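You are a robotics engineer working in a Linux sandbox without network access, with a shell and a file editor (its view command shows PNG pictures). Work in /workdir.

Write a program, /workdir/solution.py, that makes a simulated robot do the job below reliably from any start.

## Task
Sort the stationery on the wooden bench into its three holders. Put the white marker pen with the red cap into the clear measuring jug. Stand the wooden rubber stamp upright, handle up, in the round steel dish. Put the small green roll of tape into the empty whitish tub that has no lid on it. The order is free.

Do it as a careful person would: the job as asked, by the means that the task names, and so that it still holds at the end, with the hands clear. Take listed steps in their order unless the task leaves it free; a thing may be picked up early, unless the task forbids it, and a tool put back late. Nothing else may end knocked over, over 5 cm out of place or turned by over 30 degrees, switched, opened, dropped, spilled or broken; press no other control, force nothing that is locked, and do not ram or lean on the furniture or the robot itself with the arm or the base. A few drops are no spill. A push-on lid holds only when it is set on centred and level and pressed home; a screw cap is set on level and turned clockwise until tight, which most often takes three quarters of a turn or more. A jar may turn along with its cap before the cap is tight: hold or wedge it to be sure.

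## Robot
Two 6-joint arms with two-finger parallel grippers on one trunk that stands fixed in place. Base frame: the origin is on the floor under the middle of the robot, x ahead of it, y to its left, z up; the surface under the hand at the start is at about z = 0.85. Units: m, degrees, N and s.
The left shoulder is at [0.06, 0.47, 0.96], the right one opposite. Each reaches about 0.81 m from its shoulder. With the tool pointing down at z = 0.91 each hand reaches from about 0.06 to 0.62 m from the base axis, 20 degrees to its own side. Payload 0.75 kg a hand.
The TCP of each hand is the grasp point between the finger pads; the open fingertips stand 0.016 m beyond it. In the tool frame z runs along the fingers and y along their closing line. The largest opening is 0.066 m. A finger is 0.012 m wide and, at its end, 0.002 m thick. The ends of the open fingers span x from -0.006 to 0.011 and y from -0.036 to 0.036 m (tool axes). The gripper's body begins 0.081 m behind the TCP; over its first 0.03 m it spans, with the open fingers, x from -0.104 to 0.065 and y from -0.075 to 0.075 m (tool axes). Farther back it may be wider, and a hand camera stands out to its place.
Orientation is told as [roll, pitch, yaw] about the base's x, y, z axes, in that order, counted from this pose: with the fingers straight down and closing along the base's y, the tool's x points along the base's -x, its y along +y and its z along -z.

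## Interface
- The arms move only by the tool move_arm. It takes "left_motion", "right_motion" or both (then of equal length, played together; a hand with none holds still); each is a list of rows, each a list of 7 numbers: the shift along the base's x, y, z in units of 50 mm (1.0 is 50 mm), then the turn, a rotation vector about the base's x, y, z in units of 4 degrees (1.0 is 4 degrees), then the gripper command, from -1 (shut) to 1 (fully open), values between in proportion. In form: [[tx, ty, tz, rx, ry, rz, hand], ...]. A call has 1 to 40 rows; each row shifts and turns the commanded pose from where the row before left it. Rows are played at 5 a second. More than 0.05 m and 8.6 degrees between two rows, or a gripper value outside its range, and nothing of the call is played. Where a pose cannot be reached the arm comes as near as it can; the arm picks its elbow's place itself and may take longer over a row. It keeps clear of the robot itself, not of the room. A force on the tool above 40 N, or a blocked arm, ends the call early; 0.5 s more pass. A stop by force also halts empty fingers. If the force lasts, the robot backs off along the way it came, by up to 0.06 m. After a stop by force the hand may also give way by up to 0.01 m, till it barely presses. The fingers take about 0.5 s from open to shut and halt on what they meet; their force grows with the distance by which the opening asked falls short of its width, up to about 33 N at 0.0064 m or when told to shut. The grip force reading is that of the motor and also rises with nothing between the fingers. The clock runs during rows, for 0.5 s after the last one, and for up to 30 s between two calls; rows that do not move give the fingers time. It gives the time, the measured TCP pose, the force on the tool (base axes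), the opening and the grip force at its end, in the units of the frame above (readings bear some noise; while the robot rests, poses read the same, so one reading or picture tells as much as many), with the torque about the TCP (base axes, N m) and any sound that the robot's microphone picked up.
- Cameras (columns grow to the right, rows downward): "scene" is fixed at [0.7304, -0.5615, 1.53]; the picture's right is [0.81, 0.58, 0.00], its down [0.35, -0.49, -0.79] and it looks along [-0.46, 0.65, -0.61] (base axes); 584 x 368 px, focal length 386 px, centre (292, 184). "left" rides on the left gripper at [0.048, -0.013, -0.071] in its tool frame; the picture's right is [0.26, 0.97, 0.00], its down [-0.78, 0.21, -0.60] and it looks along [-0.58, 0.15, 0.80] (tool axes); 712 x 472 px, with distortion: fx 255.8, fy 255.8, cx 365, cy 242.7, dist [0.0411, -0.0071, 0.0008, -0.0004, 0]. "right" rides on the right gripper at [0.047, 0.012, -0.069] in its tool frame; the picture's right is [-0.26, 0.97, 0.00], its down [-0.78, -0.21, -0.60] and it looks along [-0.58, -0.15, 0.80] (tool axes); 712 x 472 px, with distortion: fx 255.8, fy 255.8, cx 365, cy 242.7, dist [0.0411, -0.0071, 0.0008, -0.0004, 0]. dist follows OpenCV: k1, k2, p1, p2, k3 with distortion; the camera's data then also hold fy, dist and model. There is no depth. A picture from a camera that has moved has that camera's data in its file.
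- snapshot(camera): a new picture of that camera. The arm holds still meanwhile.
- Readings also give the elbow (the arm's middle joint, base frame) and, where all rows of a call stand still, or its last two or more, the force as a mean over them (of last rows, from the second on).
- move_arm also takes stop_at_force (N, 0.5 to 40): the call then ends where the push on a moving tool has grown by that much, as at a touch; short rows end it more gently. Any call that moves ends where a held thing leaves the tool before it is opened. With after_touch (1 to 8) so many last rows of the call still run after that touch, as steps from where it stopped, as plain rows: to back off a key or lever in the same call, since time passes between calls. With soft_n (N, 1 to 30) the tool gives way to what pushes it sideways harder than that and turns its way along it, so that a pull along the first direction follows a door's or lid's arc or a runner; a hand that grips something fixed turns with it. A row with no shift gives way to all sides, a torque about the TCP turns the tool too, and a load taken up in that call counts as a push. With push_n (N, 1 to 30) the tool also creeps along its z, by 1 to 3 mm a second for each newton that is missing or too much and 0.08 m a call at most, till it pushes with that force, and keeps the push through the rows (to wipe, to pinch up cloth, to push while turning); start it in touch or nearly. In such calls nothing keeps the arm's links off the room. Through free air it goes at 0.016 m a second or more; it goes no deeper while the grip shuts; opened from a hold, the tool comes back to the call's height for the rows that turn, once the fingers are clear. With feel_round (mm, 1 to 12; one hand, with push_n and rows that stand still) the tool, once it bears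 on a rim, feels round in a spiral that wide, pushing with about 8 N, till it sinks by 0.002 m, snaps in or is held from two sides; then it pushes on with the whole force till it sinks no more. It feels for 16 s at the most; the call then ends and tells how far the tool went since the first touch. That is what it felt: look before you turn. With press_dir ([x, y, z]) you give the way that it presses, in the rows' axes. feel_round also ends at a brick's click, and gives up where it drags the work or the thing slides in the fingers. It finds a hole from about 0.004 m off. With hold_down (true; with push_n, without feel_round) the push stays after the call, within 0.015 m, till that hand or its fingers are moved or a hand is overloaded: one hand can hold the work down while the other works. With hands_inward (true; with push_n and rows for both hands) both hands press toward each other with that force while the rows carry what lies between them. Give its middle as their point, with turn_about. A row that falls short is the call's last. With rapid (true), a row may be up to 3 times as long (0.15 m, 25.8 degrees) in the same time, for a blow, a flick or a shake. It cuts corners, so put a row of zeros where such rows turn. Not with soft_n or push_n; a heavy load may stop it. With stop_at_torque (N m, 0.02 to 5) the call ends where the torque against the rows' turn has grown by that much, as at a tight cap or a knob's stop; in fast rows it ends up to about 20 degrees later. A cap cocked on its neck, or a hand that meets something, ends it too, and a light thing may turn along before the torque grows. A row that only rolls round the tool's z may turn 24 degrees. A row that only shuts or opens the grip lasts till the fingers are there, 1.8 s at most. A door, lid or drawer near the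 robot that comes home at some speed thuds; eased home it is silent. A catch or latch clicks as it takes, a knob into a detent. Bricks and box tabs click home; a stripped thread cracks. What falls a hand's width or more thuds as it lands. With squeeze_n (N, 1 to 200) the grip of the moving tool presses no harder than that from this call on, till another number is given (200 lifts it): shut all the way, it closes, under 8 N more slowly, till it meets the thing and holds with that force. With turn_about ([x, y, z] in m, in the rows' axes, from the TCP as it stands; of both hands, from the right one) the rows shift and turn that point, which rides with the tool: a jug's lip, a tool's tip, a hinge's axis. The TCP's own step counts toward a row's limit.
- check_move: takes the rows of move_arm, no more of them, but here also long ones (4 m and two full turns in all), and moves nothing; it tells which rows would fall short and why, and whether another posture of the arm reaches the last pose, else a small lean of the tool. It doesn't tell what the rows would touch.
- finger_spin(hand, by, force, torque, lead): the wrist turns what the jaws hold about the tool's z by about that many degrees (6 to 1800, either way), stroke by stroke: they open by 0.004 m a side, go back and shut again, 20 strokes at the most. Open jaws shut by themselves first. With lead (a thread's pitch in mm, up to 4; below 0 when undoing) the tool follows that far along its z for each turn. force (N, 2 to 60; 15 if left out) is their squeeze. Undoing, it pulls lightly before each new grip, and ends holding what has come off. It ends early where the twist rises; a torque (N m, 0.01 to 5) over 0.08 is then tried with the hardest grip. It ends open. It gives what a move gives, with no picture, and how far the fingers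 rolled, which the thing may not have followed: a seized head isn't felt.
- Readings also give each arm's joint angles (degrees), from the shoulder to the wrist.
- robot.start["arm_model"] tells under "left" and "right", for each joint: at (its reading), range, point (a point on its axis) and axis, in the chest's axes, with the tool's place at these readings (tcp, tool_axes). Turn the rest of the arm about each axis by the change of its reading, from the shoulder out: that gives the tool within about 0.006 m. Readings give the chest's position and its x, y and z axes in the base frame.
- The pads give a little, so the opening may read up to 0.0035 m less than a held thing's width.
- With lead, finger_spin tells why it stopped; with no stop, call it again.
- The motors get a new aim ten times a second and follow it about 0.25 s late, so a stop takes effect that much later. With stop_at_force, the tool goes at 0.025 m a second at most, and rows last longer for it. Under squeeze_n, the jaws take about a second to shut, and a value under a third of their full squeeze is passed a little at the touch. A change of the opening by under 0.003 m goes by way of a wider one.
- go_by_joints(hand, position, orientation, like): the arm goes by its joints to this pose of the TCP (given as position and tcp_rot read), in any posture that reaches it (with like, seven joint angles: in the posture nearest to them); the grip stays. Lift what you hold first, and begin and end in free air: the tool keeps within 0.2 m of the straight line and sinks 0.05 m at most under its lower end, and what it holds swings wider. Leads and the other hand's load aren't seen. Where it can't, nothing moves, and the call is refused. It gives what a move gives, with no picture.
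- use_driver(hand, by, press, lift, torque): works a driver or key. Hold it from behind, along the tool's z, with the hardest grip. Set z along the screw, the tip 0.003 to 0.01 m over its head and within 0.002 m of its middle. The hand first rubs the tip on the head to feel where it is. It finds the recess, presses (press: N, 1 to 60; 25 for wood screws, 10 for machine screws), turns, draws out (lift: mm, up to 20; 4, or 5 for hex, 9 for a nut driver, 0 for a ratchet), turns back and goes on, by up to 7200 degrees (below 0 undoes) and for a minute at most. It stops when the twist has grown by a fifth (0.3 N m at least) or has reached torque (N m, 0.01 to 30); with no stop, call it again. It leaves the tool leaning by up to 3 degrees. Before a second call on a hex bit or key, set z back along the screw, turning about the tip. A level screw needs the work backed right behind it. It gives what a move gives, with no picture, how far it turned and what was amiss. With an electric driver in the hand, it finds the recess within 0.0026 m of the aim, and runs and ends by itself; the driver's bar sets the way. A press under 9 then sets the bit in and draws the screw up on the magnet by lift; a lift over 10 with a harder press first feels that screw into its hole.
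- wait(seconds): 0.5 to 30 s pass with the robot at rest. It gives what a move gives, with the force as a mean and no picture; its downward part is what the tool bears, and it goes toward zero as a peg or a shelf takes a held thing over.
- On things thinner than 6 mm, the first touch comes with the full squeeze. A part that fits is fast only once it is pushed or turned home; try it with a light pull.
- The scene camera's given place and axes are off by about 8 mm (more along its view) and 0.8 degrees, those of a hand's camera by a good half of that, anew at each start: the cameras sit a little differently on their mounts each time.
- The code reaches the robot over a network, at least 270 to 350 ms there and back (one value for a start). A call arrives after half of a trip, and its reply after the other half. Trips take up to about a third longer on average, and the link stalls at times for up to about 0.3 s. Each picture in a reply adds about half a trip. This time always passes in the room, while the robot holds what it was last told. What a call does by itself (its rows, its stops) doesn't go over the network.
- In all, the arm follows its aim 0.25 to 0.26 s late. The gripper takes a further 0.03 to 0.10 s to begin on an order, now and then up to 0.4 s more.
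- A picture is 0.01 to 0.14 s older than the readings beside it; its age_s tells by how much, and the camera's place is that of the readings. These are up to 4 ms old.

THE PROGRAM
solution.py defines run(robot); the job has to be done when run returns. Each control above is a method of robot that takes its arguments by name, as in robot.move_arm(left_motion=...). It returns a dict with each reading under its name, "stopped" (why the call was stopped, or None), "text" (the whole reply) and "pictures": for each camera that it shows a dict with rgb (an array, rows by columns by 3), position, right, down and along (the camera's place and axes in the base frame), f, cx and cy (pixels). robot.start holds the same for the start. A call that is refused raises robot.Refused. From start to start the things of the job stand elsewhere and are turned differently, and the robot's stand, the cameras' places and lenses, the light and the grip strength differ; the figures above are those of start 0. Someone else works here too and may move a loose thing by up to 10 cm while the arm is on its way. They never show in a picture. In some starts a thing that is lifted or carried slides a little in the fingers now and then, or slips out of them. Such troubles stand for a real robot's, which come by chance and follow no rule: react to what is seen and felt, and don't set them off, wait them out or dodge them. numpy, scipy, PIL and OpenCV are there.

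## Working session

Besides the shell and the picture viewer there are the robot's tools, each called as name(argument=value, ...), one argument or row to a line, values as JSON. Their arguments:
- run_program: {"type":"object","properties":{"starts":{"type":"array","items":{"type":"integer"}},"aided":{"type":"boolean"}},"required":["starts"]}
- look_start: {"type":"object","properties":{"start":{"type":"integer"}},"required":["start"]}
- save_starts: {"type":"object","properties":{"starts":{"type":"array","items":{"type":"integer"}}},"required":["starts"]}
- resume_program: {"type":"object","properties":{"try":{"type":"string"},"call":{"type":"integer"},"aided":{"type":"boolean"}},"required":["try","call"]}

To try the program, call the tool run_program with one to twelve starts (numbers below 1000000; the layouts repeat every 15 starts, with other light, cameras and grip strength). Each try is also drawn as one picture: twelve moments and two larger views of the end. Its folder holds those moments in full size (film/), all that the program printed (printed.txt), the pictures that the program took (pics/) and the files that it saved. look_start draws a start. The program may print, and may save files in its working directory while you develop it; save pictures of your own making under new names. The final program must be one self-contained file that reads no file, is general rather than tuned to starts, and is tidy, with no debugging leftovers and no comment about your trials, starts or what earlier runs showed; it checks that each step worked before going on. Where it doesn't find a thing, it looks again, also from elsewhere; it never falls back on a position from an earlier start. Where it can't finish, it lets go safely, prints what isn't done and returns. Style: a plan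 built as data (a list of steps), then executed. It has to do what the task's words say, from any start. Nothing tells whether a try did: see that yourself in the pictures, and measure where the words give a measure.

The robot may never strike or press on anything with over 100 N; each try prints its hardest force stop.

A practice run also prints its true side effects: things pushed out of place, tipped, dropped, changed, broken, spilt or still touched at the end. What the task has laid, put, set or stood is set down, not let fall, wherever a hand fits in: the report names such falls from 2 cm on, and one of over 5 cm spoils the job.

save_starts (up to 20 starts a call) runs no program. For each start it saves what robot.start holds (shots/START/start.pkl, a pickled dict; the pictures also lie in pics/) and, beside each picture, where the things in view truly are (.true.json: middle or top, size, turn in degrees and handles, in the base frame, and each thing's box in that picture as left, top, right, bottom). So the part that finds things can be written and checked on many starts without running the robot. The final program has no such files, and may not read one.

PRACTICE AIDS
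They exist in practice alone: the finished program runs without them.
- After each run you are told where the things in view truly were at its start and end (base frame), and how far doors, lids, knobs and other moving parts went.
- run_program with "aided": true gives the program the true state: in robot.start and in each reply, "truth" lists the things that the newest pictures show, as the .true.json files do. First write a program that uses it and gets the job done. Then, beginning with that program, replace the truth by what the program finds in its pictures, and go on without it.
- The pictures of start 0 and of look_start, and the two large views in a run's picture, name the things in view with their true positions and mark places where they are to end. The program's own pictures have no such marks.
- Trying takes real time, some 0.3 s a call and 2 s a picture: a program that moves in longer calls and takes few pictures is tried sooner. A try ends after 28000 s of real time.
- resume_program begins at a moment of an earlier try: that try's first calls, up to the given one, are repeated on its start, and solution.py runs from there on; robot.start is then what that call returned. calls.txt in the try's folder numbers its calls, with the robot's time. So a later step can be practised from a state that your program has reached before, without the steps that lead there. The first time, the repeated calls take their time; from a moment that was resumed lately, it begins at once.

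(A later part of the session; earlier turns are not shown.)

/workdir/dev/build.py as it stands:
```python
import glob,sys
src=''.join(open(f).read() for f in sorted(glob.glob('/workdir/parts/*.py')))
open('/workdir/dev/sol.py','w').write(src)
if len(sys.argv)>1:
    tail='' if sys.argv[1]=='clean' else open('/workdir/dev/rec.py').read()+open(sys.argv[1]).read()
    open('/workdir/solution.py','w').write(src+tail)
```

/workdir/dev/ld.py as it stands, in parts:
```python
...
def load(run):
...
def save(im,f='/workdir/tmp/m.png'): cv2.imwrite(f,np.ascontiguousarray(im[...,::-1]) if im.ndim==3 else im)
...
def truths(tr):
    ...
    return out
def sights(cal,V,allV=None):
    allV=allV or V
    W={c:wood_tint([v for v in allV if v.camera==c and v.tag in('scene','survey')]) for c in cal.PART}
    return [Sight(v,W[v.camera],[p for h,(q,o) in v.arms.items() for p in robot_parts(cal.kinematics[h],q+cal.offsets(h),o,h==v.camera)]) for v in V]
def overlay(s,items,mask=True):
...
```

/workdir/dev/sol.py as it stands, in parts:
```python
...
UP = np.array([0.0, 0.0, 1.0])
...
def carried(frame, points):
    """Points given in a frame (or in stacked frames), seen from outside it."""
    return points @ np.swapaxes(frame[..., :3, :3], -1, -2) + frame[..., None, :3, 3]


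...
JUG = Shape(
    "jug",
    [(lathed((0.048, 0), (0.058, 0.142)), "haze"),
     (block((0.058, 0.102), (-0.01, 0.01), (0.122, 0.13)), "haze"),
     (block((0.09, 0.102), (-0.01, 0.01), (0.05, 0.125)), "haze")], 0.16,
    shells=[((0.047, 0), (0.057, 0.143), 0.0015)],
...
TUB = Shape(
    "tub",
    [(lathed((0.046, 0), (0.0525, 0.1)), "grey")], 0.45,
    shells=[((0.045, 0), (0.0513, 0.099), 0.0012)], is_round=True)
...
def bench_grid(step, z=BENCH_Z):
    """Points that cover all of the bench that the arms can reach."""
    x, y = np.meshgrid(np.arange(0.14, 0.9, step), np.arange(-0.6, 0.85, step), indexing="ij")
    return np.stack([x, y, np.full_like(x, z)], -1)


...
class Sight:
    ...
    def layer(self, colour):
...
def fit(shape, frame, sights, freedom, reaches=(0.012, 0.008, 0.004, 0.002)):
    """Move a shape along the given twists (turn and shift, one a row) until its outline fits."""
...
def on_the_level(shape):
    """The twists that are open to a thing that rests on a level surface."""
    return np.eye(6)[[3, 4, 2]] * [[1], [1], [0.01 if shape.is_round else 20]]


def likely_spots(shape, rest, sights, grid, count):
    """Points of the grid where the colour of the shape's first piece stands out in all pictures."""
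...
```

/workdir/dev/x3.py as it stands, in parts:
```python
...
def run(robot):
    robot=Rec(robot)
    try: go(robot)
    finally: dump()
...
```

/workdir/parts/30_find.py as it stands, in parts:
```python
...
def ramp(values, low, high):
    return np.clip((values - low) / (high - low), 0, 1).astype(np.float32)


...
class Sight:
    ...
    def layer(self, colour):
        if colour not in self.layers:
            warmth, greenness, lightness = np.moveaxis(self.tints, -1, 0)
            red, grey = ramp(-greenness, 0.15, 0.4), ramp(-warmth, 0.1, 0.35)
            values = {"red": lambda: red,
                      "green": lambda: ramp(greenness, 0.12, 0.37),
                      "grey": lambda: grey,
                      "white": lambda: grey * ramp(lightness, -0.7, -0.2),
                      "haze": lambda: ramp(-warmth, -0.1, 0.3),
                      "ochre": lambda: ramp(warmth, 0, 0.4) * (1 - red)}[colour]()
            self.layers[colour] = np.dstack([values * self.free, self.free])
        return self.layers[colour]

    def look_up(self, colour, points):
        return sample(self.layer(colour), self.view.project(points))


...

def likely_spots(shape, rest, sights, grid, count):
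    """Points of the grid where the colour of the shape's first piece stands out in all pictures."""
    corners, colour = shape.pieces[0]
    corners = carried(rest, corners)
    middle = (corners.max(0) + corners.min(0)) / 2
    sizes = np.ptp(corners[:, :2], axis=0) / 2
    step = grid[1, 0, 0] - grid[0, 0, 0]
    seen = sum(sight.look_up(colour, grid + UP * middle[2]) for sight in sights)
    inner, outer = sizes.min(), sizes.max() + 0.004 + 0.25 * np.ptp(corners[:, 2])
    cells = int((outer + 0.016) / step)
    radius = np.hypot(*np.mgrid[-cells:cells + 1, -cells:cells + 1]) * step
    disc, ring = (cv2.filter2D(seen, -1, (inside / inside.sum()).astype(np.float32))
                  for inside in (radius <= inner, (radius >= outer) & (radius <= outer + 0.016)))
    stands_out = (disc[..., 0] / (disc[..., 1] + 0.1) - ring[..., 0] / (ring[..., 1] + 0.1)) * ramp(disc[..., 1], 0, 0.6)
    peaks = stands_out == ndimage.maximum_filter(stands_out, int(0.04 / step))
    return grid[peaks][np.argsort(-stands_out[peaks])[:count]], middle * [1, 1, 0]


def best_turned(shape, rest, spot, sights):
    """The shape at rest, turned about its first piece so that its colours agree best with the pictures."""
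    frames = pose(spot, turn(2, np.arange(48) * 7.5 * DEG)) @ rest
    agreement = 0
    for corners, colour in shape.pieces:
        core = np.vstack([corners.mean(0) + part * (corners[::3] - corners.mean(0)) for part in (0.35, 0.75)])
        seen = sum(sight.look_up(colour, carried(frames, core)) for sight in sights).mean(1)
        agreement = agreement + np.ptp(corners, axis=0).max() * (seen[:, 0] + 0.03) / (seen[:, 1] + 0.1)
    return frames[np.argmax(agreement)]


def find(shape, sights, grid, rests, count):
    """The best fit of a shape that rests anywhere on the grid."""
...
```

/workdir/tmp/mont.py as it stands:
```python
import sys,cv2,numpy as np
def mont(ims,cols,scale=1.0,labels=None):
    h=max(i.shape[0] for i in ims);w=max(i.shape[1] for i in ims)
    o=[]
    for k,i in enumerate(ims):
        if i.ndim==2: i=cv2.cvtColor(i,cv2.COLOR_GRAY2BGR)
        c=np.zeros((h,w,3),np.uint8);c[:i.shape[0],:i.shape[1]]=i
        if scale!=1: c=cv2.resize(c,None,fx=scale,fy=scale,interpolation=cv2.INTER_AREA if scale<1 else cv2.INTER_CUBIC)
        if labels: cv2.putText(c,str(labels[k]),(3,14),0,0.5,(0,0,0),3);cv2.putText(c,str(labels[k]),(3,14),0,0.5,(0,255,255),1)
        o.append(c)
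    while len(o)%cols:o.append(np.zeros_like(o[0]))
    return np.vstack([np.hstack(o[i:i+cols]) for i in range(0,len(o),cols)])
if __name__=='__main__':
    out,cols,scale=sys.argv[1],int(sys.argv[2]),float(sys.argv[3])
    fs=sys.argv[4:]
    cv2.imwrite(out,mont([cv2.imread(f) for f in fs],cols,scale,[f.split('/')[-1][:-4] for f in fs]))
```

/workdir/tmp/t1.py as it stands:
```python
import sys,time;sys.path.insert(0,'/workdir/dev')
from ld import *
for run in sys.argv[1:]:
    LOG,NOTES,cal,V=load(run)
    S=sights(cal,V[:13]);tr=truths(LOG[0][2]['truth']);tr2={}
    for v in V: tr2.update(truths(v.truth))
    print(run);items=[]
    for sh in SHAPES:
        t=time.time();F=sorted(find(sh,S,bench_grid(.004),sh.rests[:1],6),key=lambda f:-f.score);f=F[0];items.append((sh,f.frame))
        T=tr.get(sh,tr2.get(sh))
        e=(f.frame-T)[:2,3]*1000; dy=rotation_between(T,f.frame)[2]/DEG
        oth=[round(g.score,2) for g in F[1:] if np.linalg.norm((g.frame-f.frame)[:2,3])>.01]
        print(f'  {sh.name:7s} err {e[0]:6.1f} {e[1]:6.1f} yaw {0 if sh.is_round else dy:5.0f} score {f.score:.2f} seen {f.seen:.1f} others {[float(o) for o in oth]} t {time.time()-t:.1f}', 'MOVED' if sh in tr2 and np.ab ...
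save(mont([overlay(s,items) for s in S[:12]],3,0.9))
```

View /workdir/tmp/m.png

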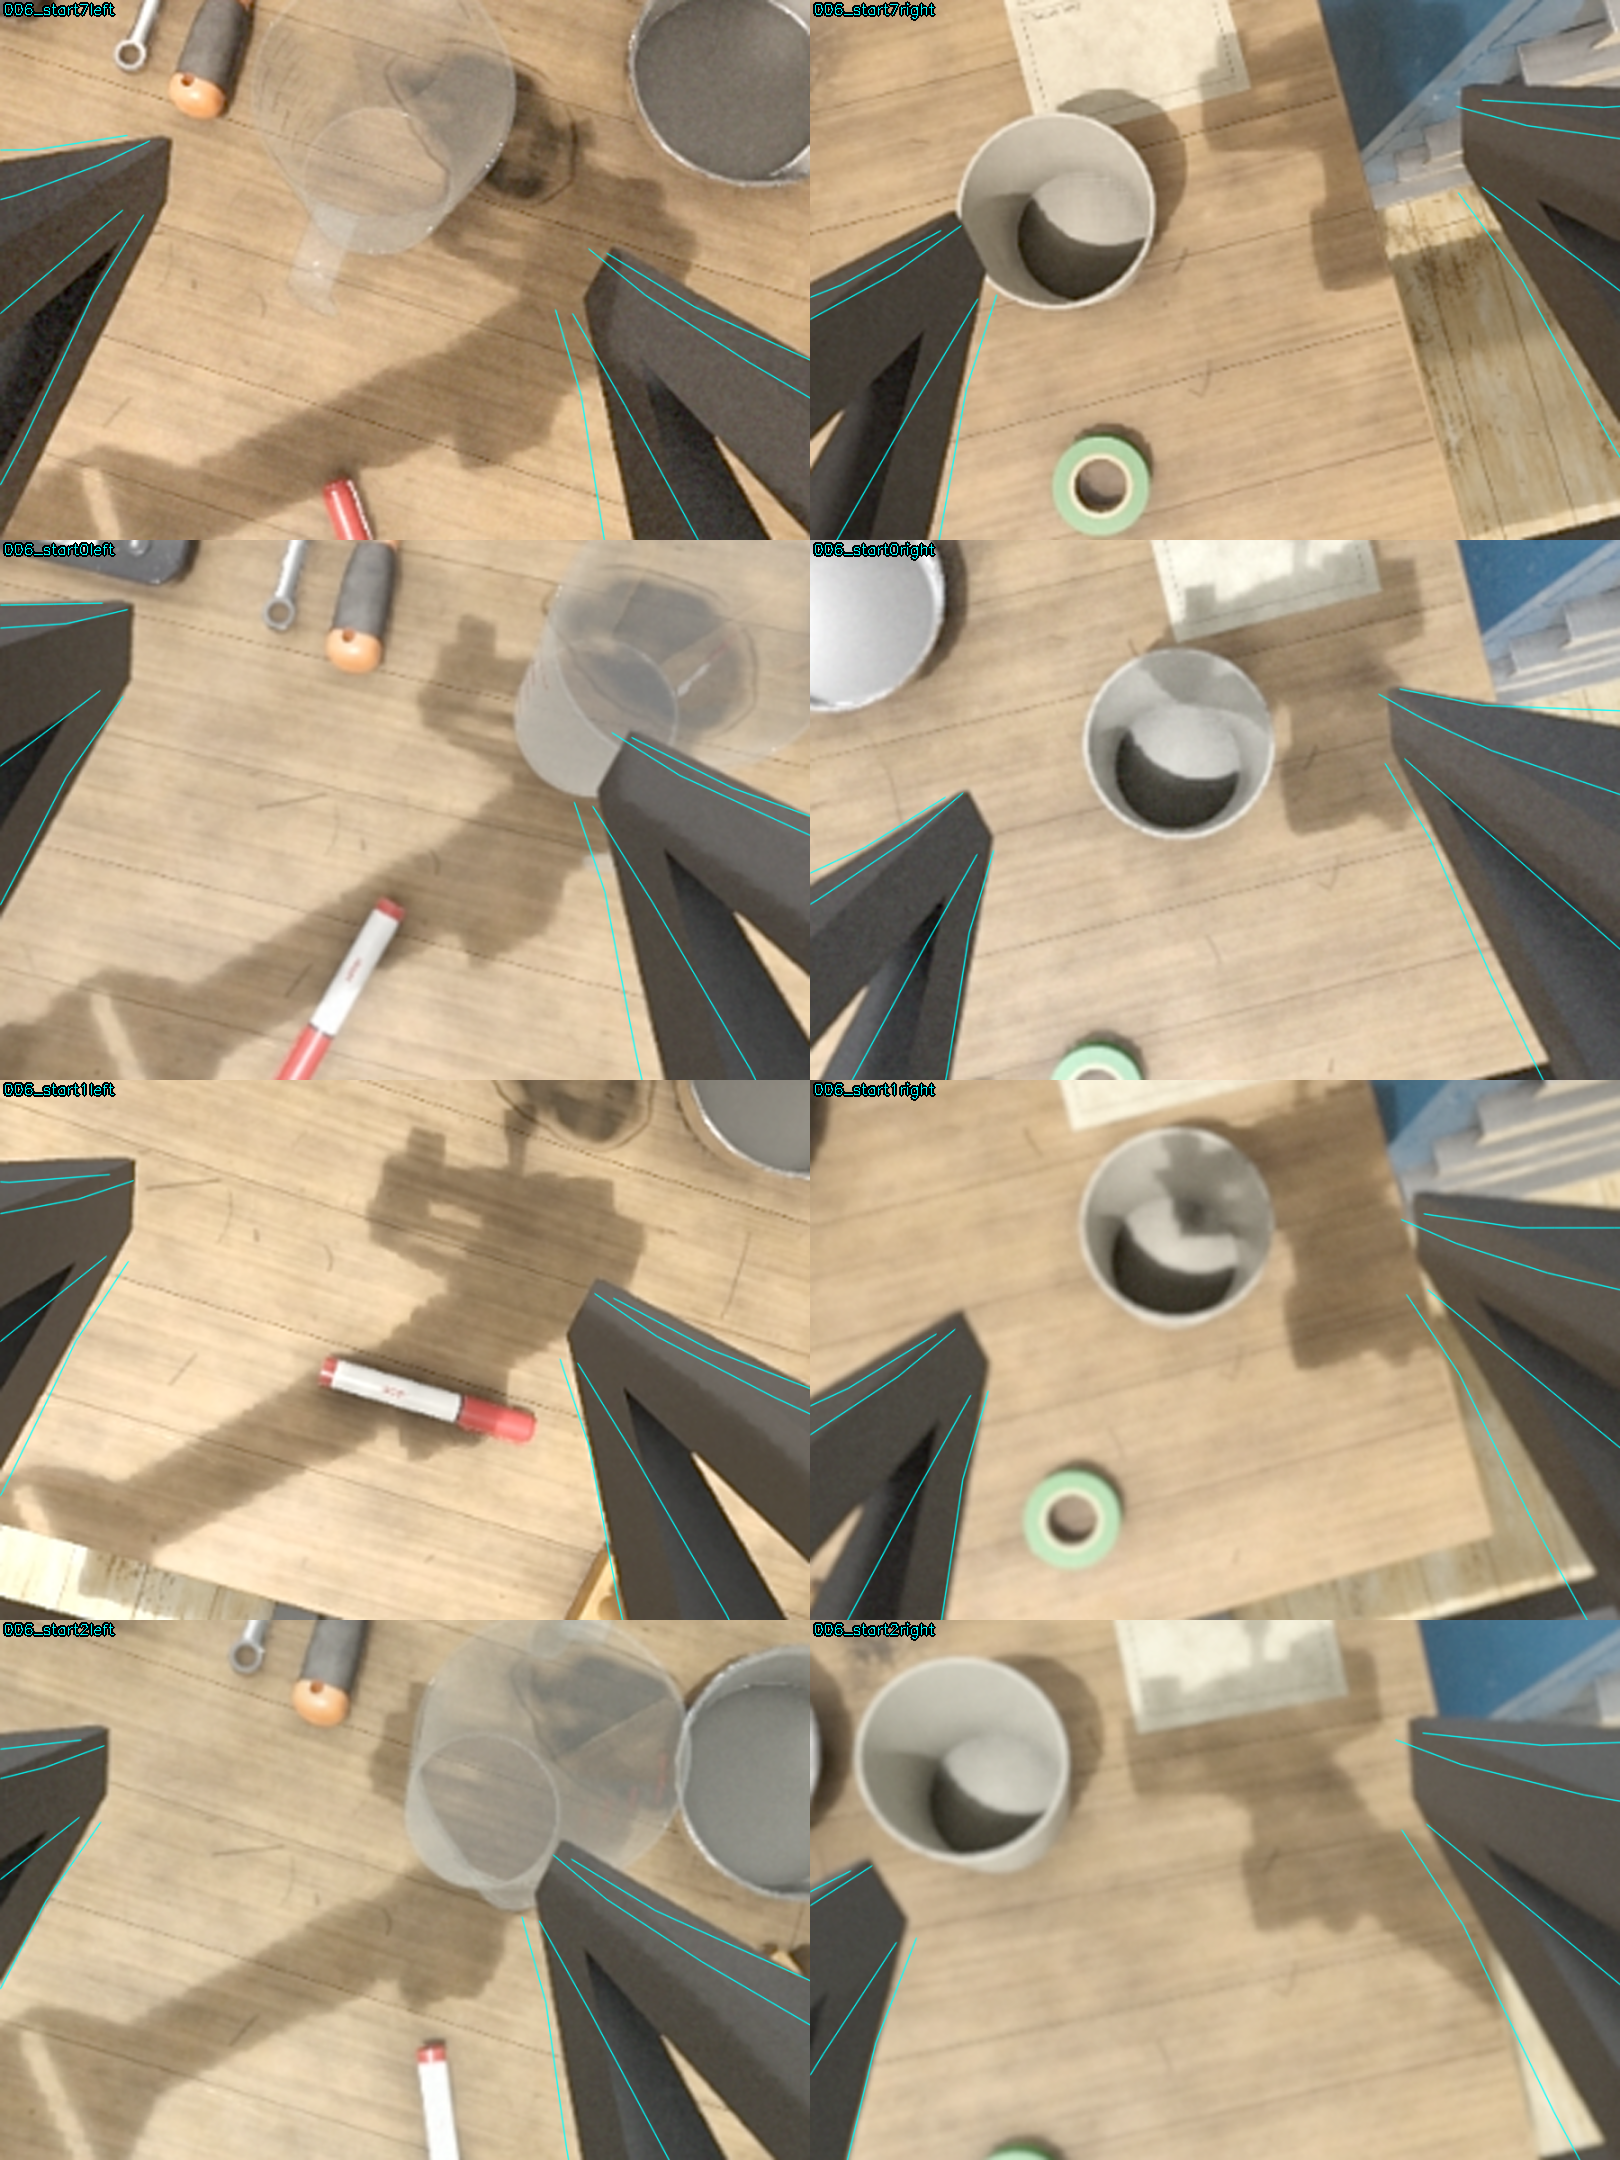

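```bash
cd /workdir && cat > tmp/t3.py <<'EOF'
import sys,time;sys.path.insert(0,'/workdir/dev')
from ld import *
LOG,NOTES,cal,V=load('runs/006_start7');S=sights(cal,V)
ims=[]
for i in(0,2,7,12):
    s=S[i];ims+=[s.view.rgb]+[(s.layer(c)[...,0]*255).astype(np.uint8) for c in('grey','haze','ochre')]
save(mont(ims,4,.68))
tr=truths(LOG[0][2]['truth'])
for sh in(TUB,JUG):
    f=fit(sh,tr[sh],S[:13],on_the_level(sh));print(f.score,f.seen,(f.frame-tr[sh])[:3,3]*1000)
    print(likely_spots(sh,sh.rests[0],S[:13],bench_grid(.004),10)[0][:,:2].tolist())
EOF
python3 tmp/t3.py
```

```text
0.3826979122926193 8.080808 [-3.768  0.07   0.   ]
[[0.6320000000000005, 0.08000000000000063], [0.8280000000000006, 0.532000000000001], [0.8040000000000006, -0.023999999999999466], [0.8960000000000007, 0.10000000000000064], [0.14, 0.0520000000000006], [0.5880000000000004, 0.5800000000000011], [0.6760000000000005, 0.5840000000000011], [0.6480000000000005, -0.22799999999999965], [0.14, 0.13600000000000068], [0.15600000000000003, -0.25199999999999967]]
0.17370101922507178 6.9620886 [-7.296 -3.1    0.   ]
[[0.6280000000000004, 0.08000000000000063], [0.8960000000000007, -0.22799999999999965], [0.4720000000000003, -0.14399999999999957], [0.8280000000000006, 0.500000000000001], [0.6160000000000004, 0.5760000000000011], [0.6440000000000005, 0.5760000000000011], [0.8520000000000006, 0.7160000000000012], [0.6240000000000004, -0.22399999999999964], [0.8960000000000007, 0.7080000000000012], [0.5160000000000003, 0.2720000000000008]]
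```

View /workdir/tmp/m.png

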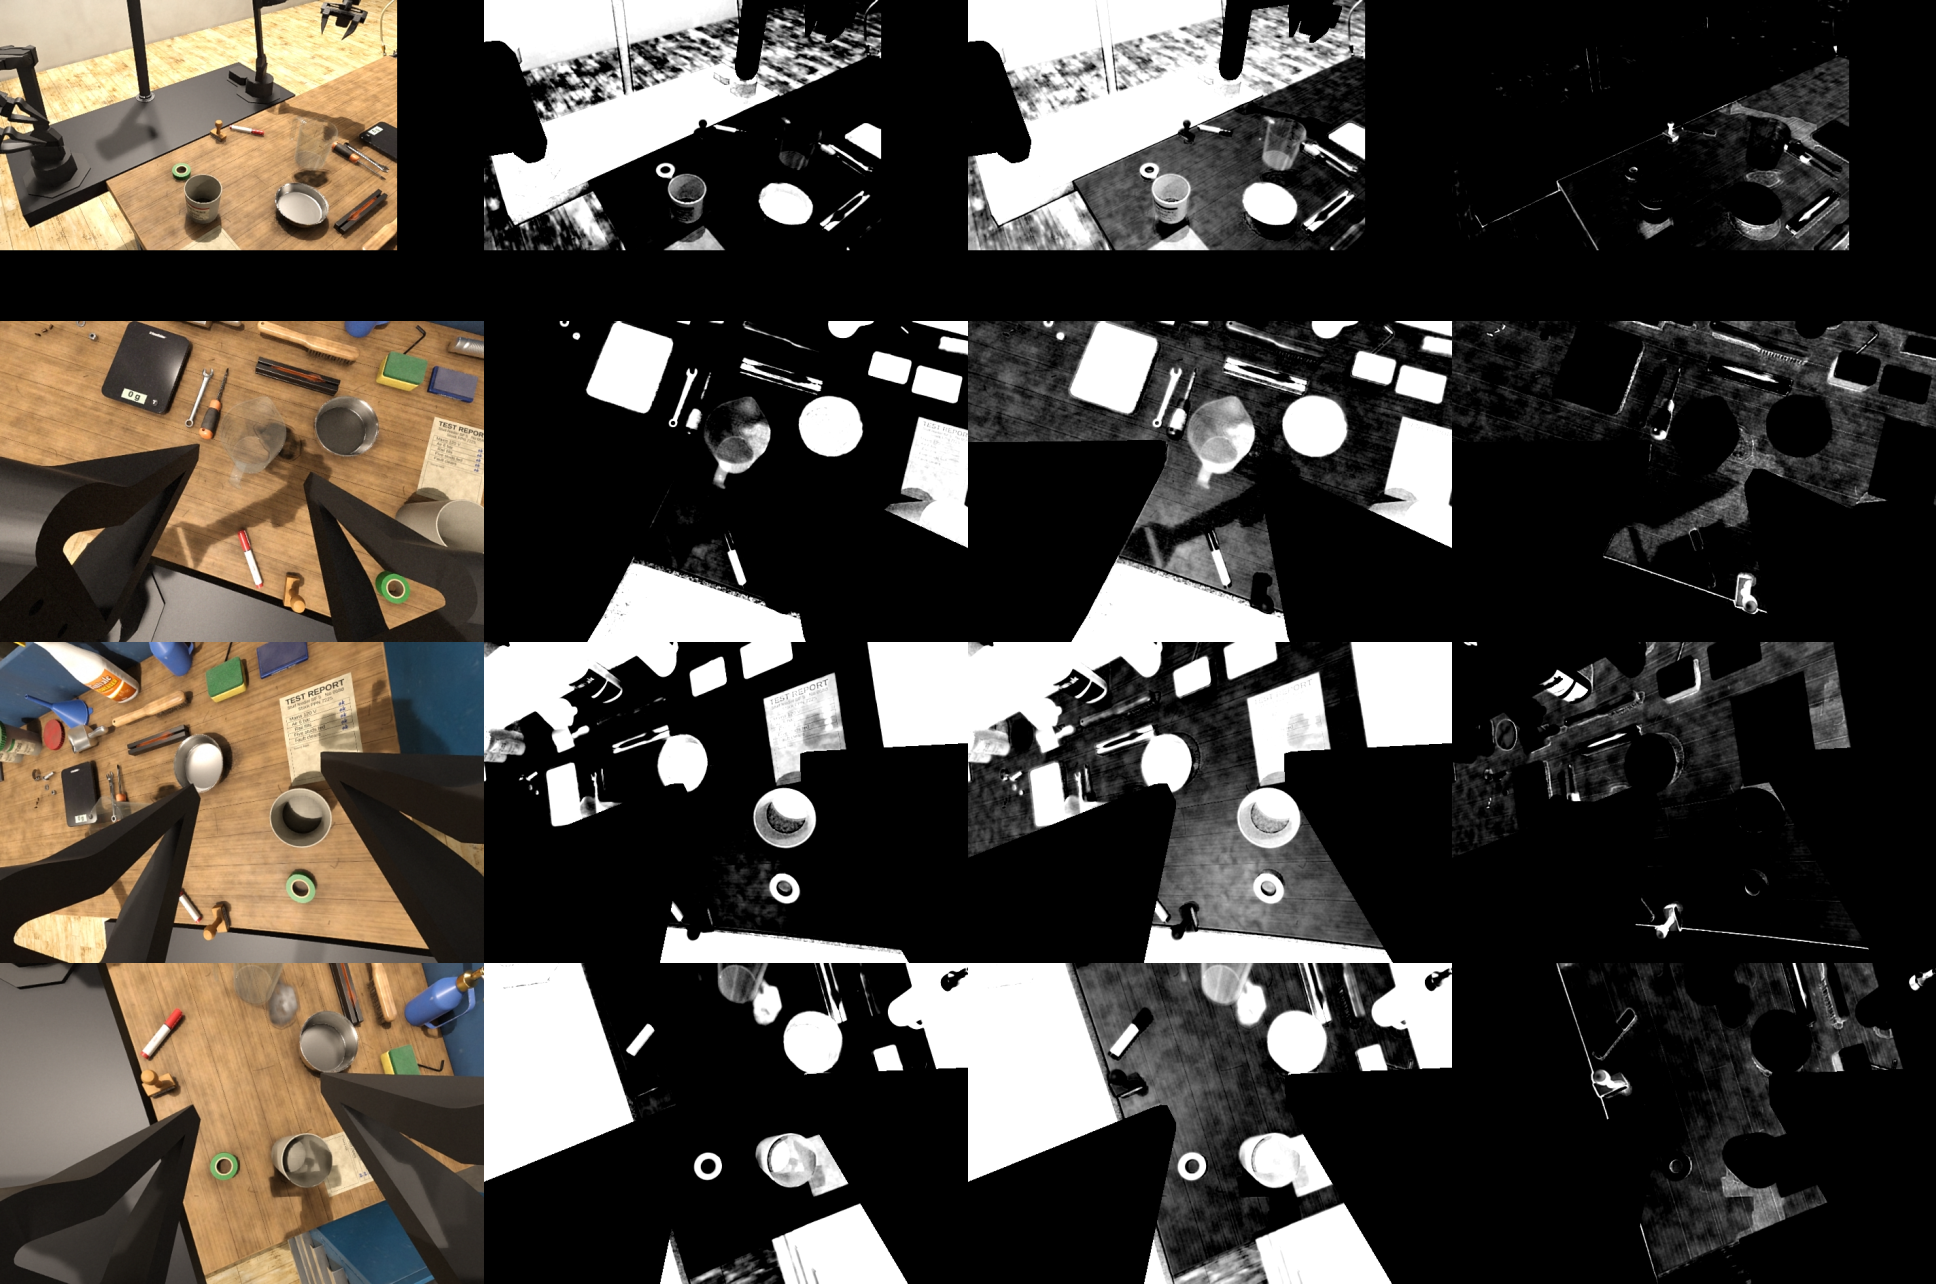

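```bash
cd /workdir && python3 - <<'EOF'
p='parts/30_find.py';s=open(p).read()
a=s.index('def likely_spots');b=s.index('def best_turned')
s=s[:a]+'''def likely_spots(shape, rest, sights, grid, count):
    """Points of the grid round which the widest section of the shape's first piece stands out."""
    corners, colour = shape.pieces[0]
    corners = carried(rest, corners)
    middle = (corners.max(0) + corners.min(0)) / 2 * [1, 1, 0]
    widths = np.linalg.norm((corners - middle)[:, :2], axis=1)
    height = corners[widths > 0.995 * widths.max(), 2].max()
    seen = sum(sight.look_up(colour, grid + UP * height) for sight in sights)
    inner, outer, band = np.ptp(corners[:, :2], axis=0).min() / 2, widths.max(), 0.011
    step = grid[1, 0, 0] - grid[0, 0, 0]
    cells = int((outer + band) / step)
    radius = np.hypot(*np.mgrid[-cells:cells + 1, -cells:cells + 1]) * step
    inside, outside = (cv2.filter2D(seen, -1, (ring / ring.sum()).astype(np.float32)) for ring in
                       ((radius > inner - band) & (radius <= inner), (radius > outer) & (radius <= outer + band)))
    stands_out = inside[..., 0] / (inside[..., 1] + 1e-3) - outside[..., 0] / (outside[..., 1] + 1e-3)
    stands_out *= np.sqrt(ramp(np.minimum(inside[..., 1], outside[..., 1]), 0, len(sights) / 3))
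    peaks = stands_out == ndimage.maximum_filter(stands_out, int(0.04 / step))
    return grid[peaks][np.argsort(-stands_out[peaks])[:count]], middle


'''+s[b:]
s=s.replace('''            self.layers[colour] = np.dstack([values * self.free, self.free])''','''            free = self.free
            if colour == "haze":
                free = free * cv2.erode(np.float32(warmth > -0.42), np.ones((3, 3)))
            self.layers[colour] = np.dstack([values * free, free])''')
s=s.replace('ramp(-warmth, 0.1, 0.35)','ramp(-warmth, 0.07, 0.32)')
open(p,'w').write(s)
p='dev/ld.py';s=open(p).read()
s=s.replace('def sights(cal,V,allV=None):','def sights(cal,V,allV=None,extra=[]):').replace('W[v.camera],[p for','W[v.camera],extra+[p for')
open(p,'w').write(s)
p='tmp/t1.py';s=open(p).read()
s=s.replace("find(sh,S,","find(sh,sights(cal,V[:13],extra=[carried(items[0][1],TUB.corners)]) if sh is JUG else S,")
s=s.replace("print(run);","print(run[9:]);")
open(p,'w').write(s)
EOF
python3 dev/build.py; python3 tmp/t1.py runs/006_start{0,1,2,5,6,7} runs/004_start3 > tmp/a.txt & python3 tmp/t1.py runs/006_start{8,9,10,11,12,13} runs/005_start4 > tmp/b.txt; wait; cat tmp/a.txt tmp/b.txt | grep -v start | sort -s -k1,1
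```

```text
  dish    err   -2.7    2.0 yaw     0 score 0.64 seen 8.3 others [0.15, 0.08] t 1.3 
  dish    err   -0.2   -1.4 yaw     0 score 0.56 seen 9.2 others [0.11, 0.11] t 1.6 
  dish    err   -3.3   -3.9 yaw     0 score 0.52 seen 9.6 others [0.17, 0.14] t 1.1 
  dish    err   -5.1    1.1 yaw     0 score 0.58 seen 8.1 others [0.16, 0.11] t 1.5 
  dish    err   -2.7    4.2 yaw     0 score 0.65 seen 7.1 others [0.19, 0.18] t 0.8 
  dish    err   -3.5   -0.9 yaw     0 score 0.66 seen 8.7 others [0.16, 0.07] t 1.7 
  dish    err   -6.3   -1.7 yaw     0 score 0.62 seen 8.4 others [0.09, 0.07] t 1.2 
  dish    err    1.2    9.5 yaw     0 score 0.63 seen 8.5 others [0.19, 0.11] t 1.8 
  dish    err    1.5   -2.5 yaw     0 score 0.64 seen 9.5 others [0.17, 0.11] t 1.9 
  dish    err   -1.7   -2.8 yaw     0 score 0.69 seen 8.3 others [0.19, 0.11] t 0.8 
  dish    err    0.8   -4.3 yaw     0 score 0.51 seen 9.0 others [0.17, 0.12] t 1.8 
  dish    err    2.8    4.0 yaw     0 score 0.56 seen 9.2 others [0.15, 0.1] t 0.9 
  dish    err    3.5    1.0 yaw     0 score 0.67 seen 8.7 others [0.17, 0.11] t 1.9 
  dish    err    1.8   -7.6 yaw     0 score 0.65 seen 9.1 others [0.15, 0.06] t 1.4 
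  jug     err   57.7 -435.3 yaw   -12 score 0.09 seen 4.7 others [0.07, 0.05] t 2.0 
  jug     err   -3.8    1.1 yaw     1 score 0.21 seen 6.6 others [0.05] t 2.3 
  jug     err    4.8   -1.5 yaw   -88 score 0.18 seen 6.4 others [0.06, 0.06] t 1.5 
  jug     err  367.9  -38.8 yaw    58 score 0.14 seen 2.8 others [0.09, 0.05] t 1.9 
  jug     err  101.6  176.1 yaw  -134 score 0.06 seen 2.6 others [0.05, 0.05] t 1.9 
  jug     err   -7.3   -3.2 yaw     0 score 0.18 seen 6.7 others [0.09, 0.08] t 1.8 
  jug     err    3.0   -3.5 yaw   107 score 0.19 seen 7.3 others [0.1, 0.04] t 2.1 
  jug     err  231.5 -493.1 yaw  -152 score 0.08 seen 4.9 others [0.07, 0.07] t 2.1 
  jug     err    3.1    4.5 yaw     0 score 0.19 seen 6.5 others [0.09, 0.06] t 2.1 
  jug     err    3.3 -255.8 yaw   114 score 0.09 seen 6.1 others [0.08, 0.06] t 1.1 
  jug     err  303.2  -90.2 yaw    66 score 0.06 seen 3.1 others [0.05, 0.05] t 2.4 
  jug     err   10.1    3.7 yaw    -2 score 0.17 seen 7.5 others [0.11, 0.08] t 1.6 
  jug     err  126.8 -491.0 yaw   -31 score 0.08 seen 3.8 others [0.08, 0.07] t 1.7 
  jug     err    7.1   -0.8 yaw   164 score 0.18 seen 7.5 others [0.04, 0.03] t 2.3 
  marker  err   -2.8    0.5 yaw    -0 score 0.69 seen 7.0 others [0.47, 0.13] t 2.2 
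  marker  err    0.1    0.7 yaw    -1 score 0.55 seen 7.5 others [0.35, 0.07] t 2.4 
  marker  err   -0.6   -1.5 yaw    -1 score 0.61 seen 6.8 others [0.42, 0.12] t 2.2 
  marker  err   -4.4    0.6 yaw    -0 score 0.51 seen 7.1 others [0.35, 0.19] t 2.4 
  marker  err   -3.7    1.7 yaw    -0 score 0.45 seen 4.9 others [0.29, 0.17] t 1.5 
  marker  err   -5.0   -0.2 yaw    -1 score 0.61 seen 6.6 others [0.41, 0.17] t 1.9 
  marker  err   -5.7   -1.5 yaw     0 score 0.66 seen 7.6 others [0.45, 0.16] t 1.6 
  marker  err   -0.4    5.9 yaw     1 score 0.53 seen 7.4 others [0.36, 0.16] t 2.3 
  marker  err    2.0   -3.7 yaw    -0 score 0.58 seen 8.4 others [0.16] t 2.3 
  marker  err    0.1   -1.2 yaw    -0 score 0.57 seen 7.0 others [0.37, 0.15] t 2.1 
  marker  err    2.9   -0.2 yaw    -1 score 0.53 seen 7.4 others [0.36, 0.16] t 2.6 
  marker  err    1.3    5.2 yaw    -1 score 0.59 seen 8.6 others [0.43, 0.07] t 2.0 
  marker  err    1.2   -1.8 yaw     0 score 0.53 seen 7.0 others [0.38, 0.05] t 2.0 
  marker  err    2.8   -5.4 yaw    -2 score 0.53 seen 7.4 others [0.36, 0.15] t 2.2 
  stamp   err   -2.3    2.2 yaw    25 score 0.22 seen 6.5 others [0.09, 0.05] t 1.6 
  stamp   err   -0.8   -0.1 yaw    -0 score 0.33 seen 7.6 others [0.05, 0.03] t 1.1 
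  stamp   err   -3.0   -1.0 yaw  -178 score 0.27 seen 7.6 others [0.11, 0.04] t 1.4 
  stamp   err   -5.4   -2.5 yaw   155 score 0.19 seen 6.5 others [0.11, 0.11] t 1.7 
  stamp   err   -2.3    4.1 yaw   179 score 0.37 seen 7.5 others [0.16, 0.04] t 1.5 
  stamp   err   -4.7   -0.4 yaw    -2 score 0.27 seen 6.7 others [0.14, 0.07] t 2.2 
  stamp   err   -6.1   -0.2 yaw  -180 score 0.33 seen 7.1 others [0.1, 0.08] t 1.8 
  stamp   err    0.9    4.3 yaw  -180 score 0.36 seen 6.0 others [0.1, 0.09] t 1.4 
  stamp   err    1.8   -1.3 yaw   179 score 0.36 seen 7.6 others [0.05, 0.04] t 1.4 
  stamp   err   -1.3   -1.5 yaw   180 score 0.24 seen 8.1 others [0.05, 0.05] t 1.7 
  stamp   err    0.0   -3.2 yaw   179 score 0.31 seen 7.3 others [0.05, 0.03] t 1.6 
  stamp   err    3.1    3.0 yaw     2 score 0.33 seen 7.8 others [0.08, 0.02] t 1.2 
  stamp   err    3.6    0.3 yaw   179 score 0.25 seen 7.7 others [0.05, 0.05] t 2.1 
  stamp   err    3.7   -4.9 yaw   180 score 0.29 seen 7.4 others [0.04, 0.04] t 1.4 
  tape    err   -1.9    1.3 yaw     0 score 0.62 seen 6.7 others [0.13, 0.13] t 0.4 
  tape    err   -0.5    0.1 yaw     0 score 0.58 seen 7.8 others [0.11, 0.1] t 0.4 
  tape    err   -3.0   -1.0 yaw     0 score 0.58 seen 7.4 others [0.13, 0.12] t 0.5 
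  tape    err   -3.2   -1.2 yaw     0 score 0.56 seen 7.0 others [0.14] t 0.5 
  tape    err   -0.8    3.0 yaw     0 score 0.60 seen 7.5 others [0.09, 0.09] t 0.5 
  tape    err   -3.3   -0.4 yaw     0 score 0.59 seen 8.0 others [0.16, 0.13] t 0.4 
  tape    err   -7.0    0.2 yaw     0 score 0.69 seen 5.7 others [0.13, 0.12] t 0.5 
  tape    err    6.4    5.4 yaw     0 score 0.74 seen 5.4 others [0.14, 0.14] t 0.4 
  tape    err    1.5   -1.3 yaw     0 score 0.64 seen 7.7 others [0.13, 0.11] t 0.4 
  tape    err   -1.7   -1.9 yaw     0 score 0.62 seen 6.4 others [0.11] t 0.6 
  tape    err   -1.4   -1.6 yaw     0 score 0.61 seen 5.3 others [0.14, 0.12] t 0.4 
  tape    err    4.1    2.7 yaw     0 score 0.64 seen 7.9 others [0.04, 0.04] t 0.4 
  tape    err    4.1   -0.3 yaw     0 score 0.52 seen 7.2 others [0.1, 0.09] t 0.4 
  tape    err    0.5   -3.1 yaw     0 score 0.60 seen 6.9 others [0.14, 0.11] t 0.5 
  tub     err   -2.0    2.6 yaw     0 score 0.51 seen 7.5 others [0.1, 0.05] t 1.2 
  tub     err   -1.3    0.6 yaw     0 score 0.45 seen 7.7 others [0.07, 0.07] t 0.7 
  tub     err   -3.6   -3.3 yaw     0 score 0.50 seen 9.3 others [0.16, 0.06] t 0.9 
  tub     err   -4.2    0.3 yaw     0 score 0.44 seen 7.6 others [0.08, 0.08] t 1.3 
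  tub     err   -0.7    3.6 yaw     0 score 0.45 seen 8.2 others [0.13, 0.11] t 0.5 
  tub     err   -3.6    0.1 yaw     0 score 0.41 seen 8.1 others [0.09, 0.09] t 1.2 
  tub     err   -6.4   -0.1 yaw     0 score 0.53 seen 7.5 others [0.13, 0.11] t 0.8 MOVED
  tub     err    6.3    7.6 yaw     0 score 0.53 seen 6.9 others [0.13, 0.08] t 0.7 
  tub     err    0.0   -0.6 yaw     0 score 0.60 seen 6.3 others [0.07, 0.06] t 0.7 
  tub     err   -2.5   -1.9 yaw     0 score 0.46 seen 7.2 others [0.27, 0.07] t 0.8 
  tub     err   -0.3   -3.5 yaw     0 score 0.45 seen 7.9 others [0.07, 0.05] t 0.8 
  tub     err    3.4    3.6 yaw     0 score 0.47 seen 8.9 others [0.07, 0.07] t 0.8 
  tub     err    4.7    0.5 yaw     0 score 0.42 seen 7.5 others [0.09, 0.07] t 0.8 
  tub     err   -1.0   -4.0 yaw     0 score 0.49 seen 7.4 others [0.11, 0.08] t 0.9 
```

```bash
cd /workdir && cat > tmp/t4.py <<'EOF'
import sys,time;sys.path.insert(0,'/workdir/dev')
from ld import *
ims=[]
for run in ['006_start0','006_start5','006_start6','006_start10']:
    LOG,NOTES,cal,V=load('runs/'+run);tr=truths(LOG[0][2]['truth'])
    S=sights(cal,V[:13],extra=[carried(tr[TUB],TUB.corners)])
    g=bench_grid(.004)
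    for z in (0,.07,.142):
        seen=sum(s.look_up('haze',g+UP*z) for s in S)
        im=cv2.cvtColor((255*seen[...,0]/(seen[...,1]+.3)).clip(0,255).astype(np.uint8),cv2.COLOR_GRAY2RGB)
        c=(tr[JUG][:2,3]-g[0,0,:2])/.004
        cv2.circle(im,(int(c[1]),int(c[0])),1,(255,0,0),-1);ims.append(im)
    f=fit(JUG,tr[JUG],S,on_the_level(JUG));print(f.score,f.seen)
save(mont(ims,3,1.7))
EOF
python3 tmp/t4.py
```

```text
0.17240486805249663 7.05414
0.1658213387122569 7.3627295
0.15760278969053623 6.229541
0.20562366391024273 7.573257
```

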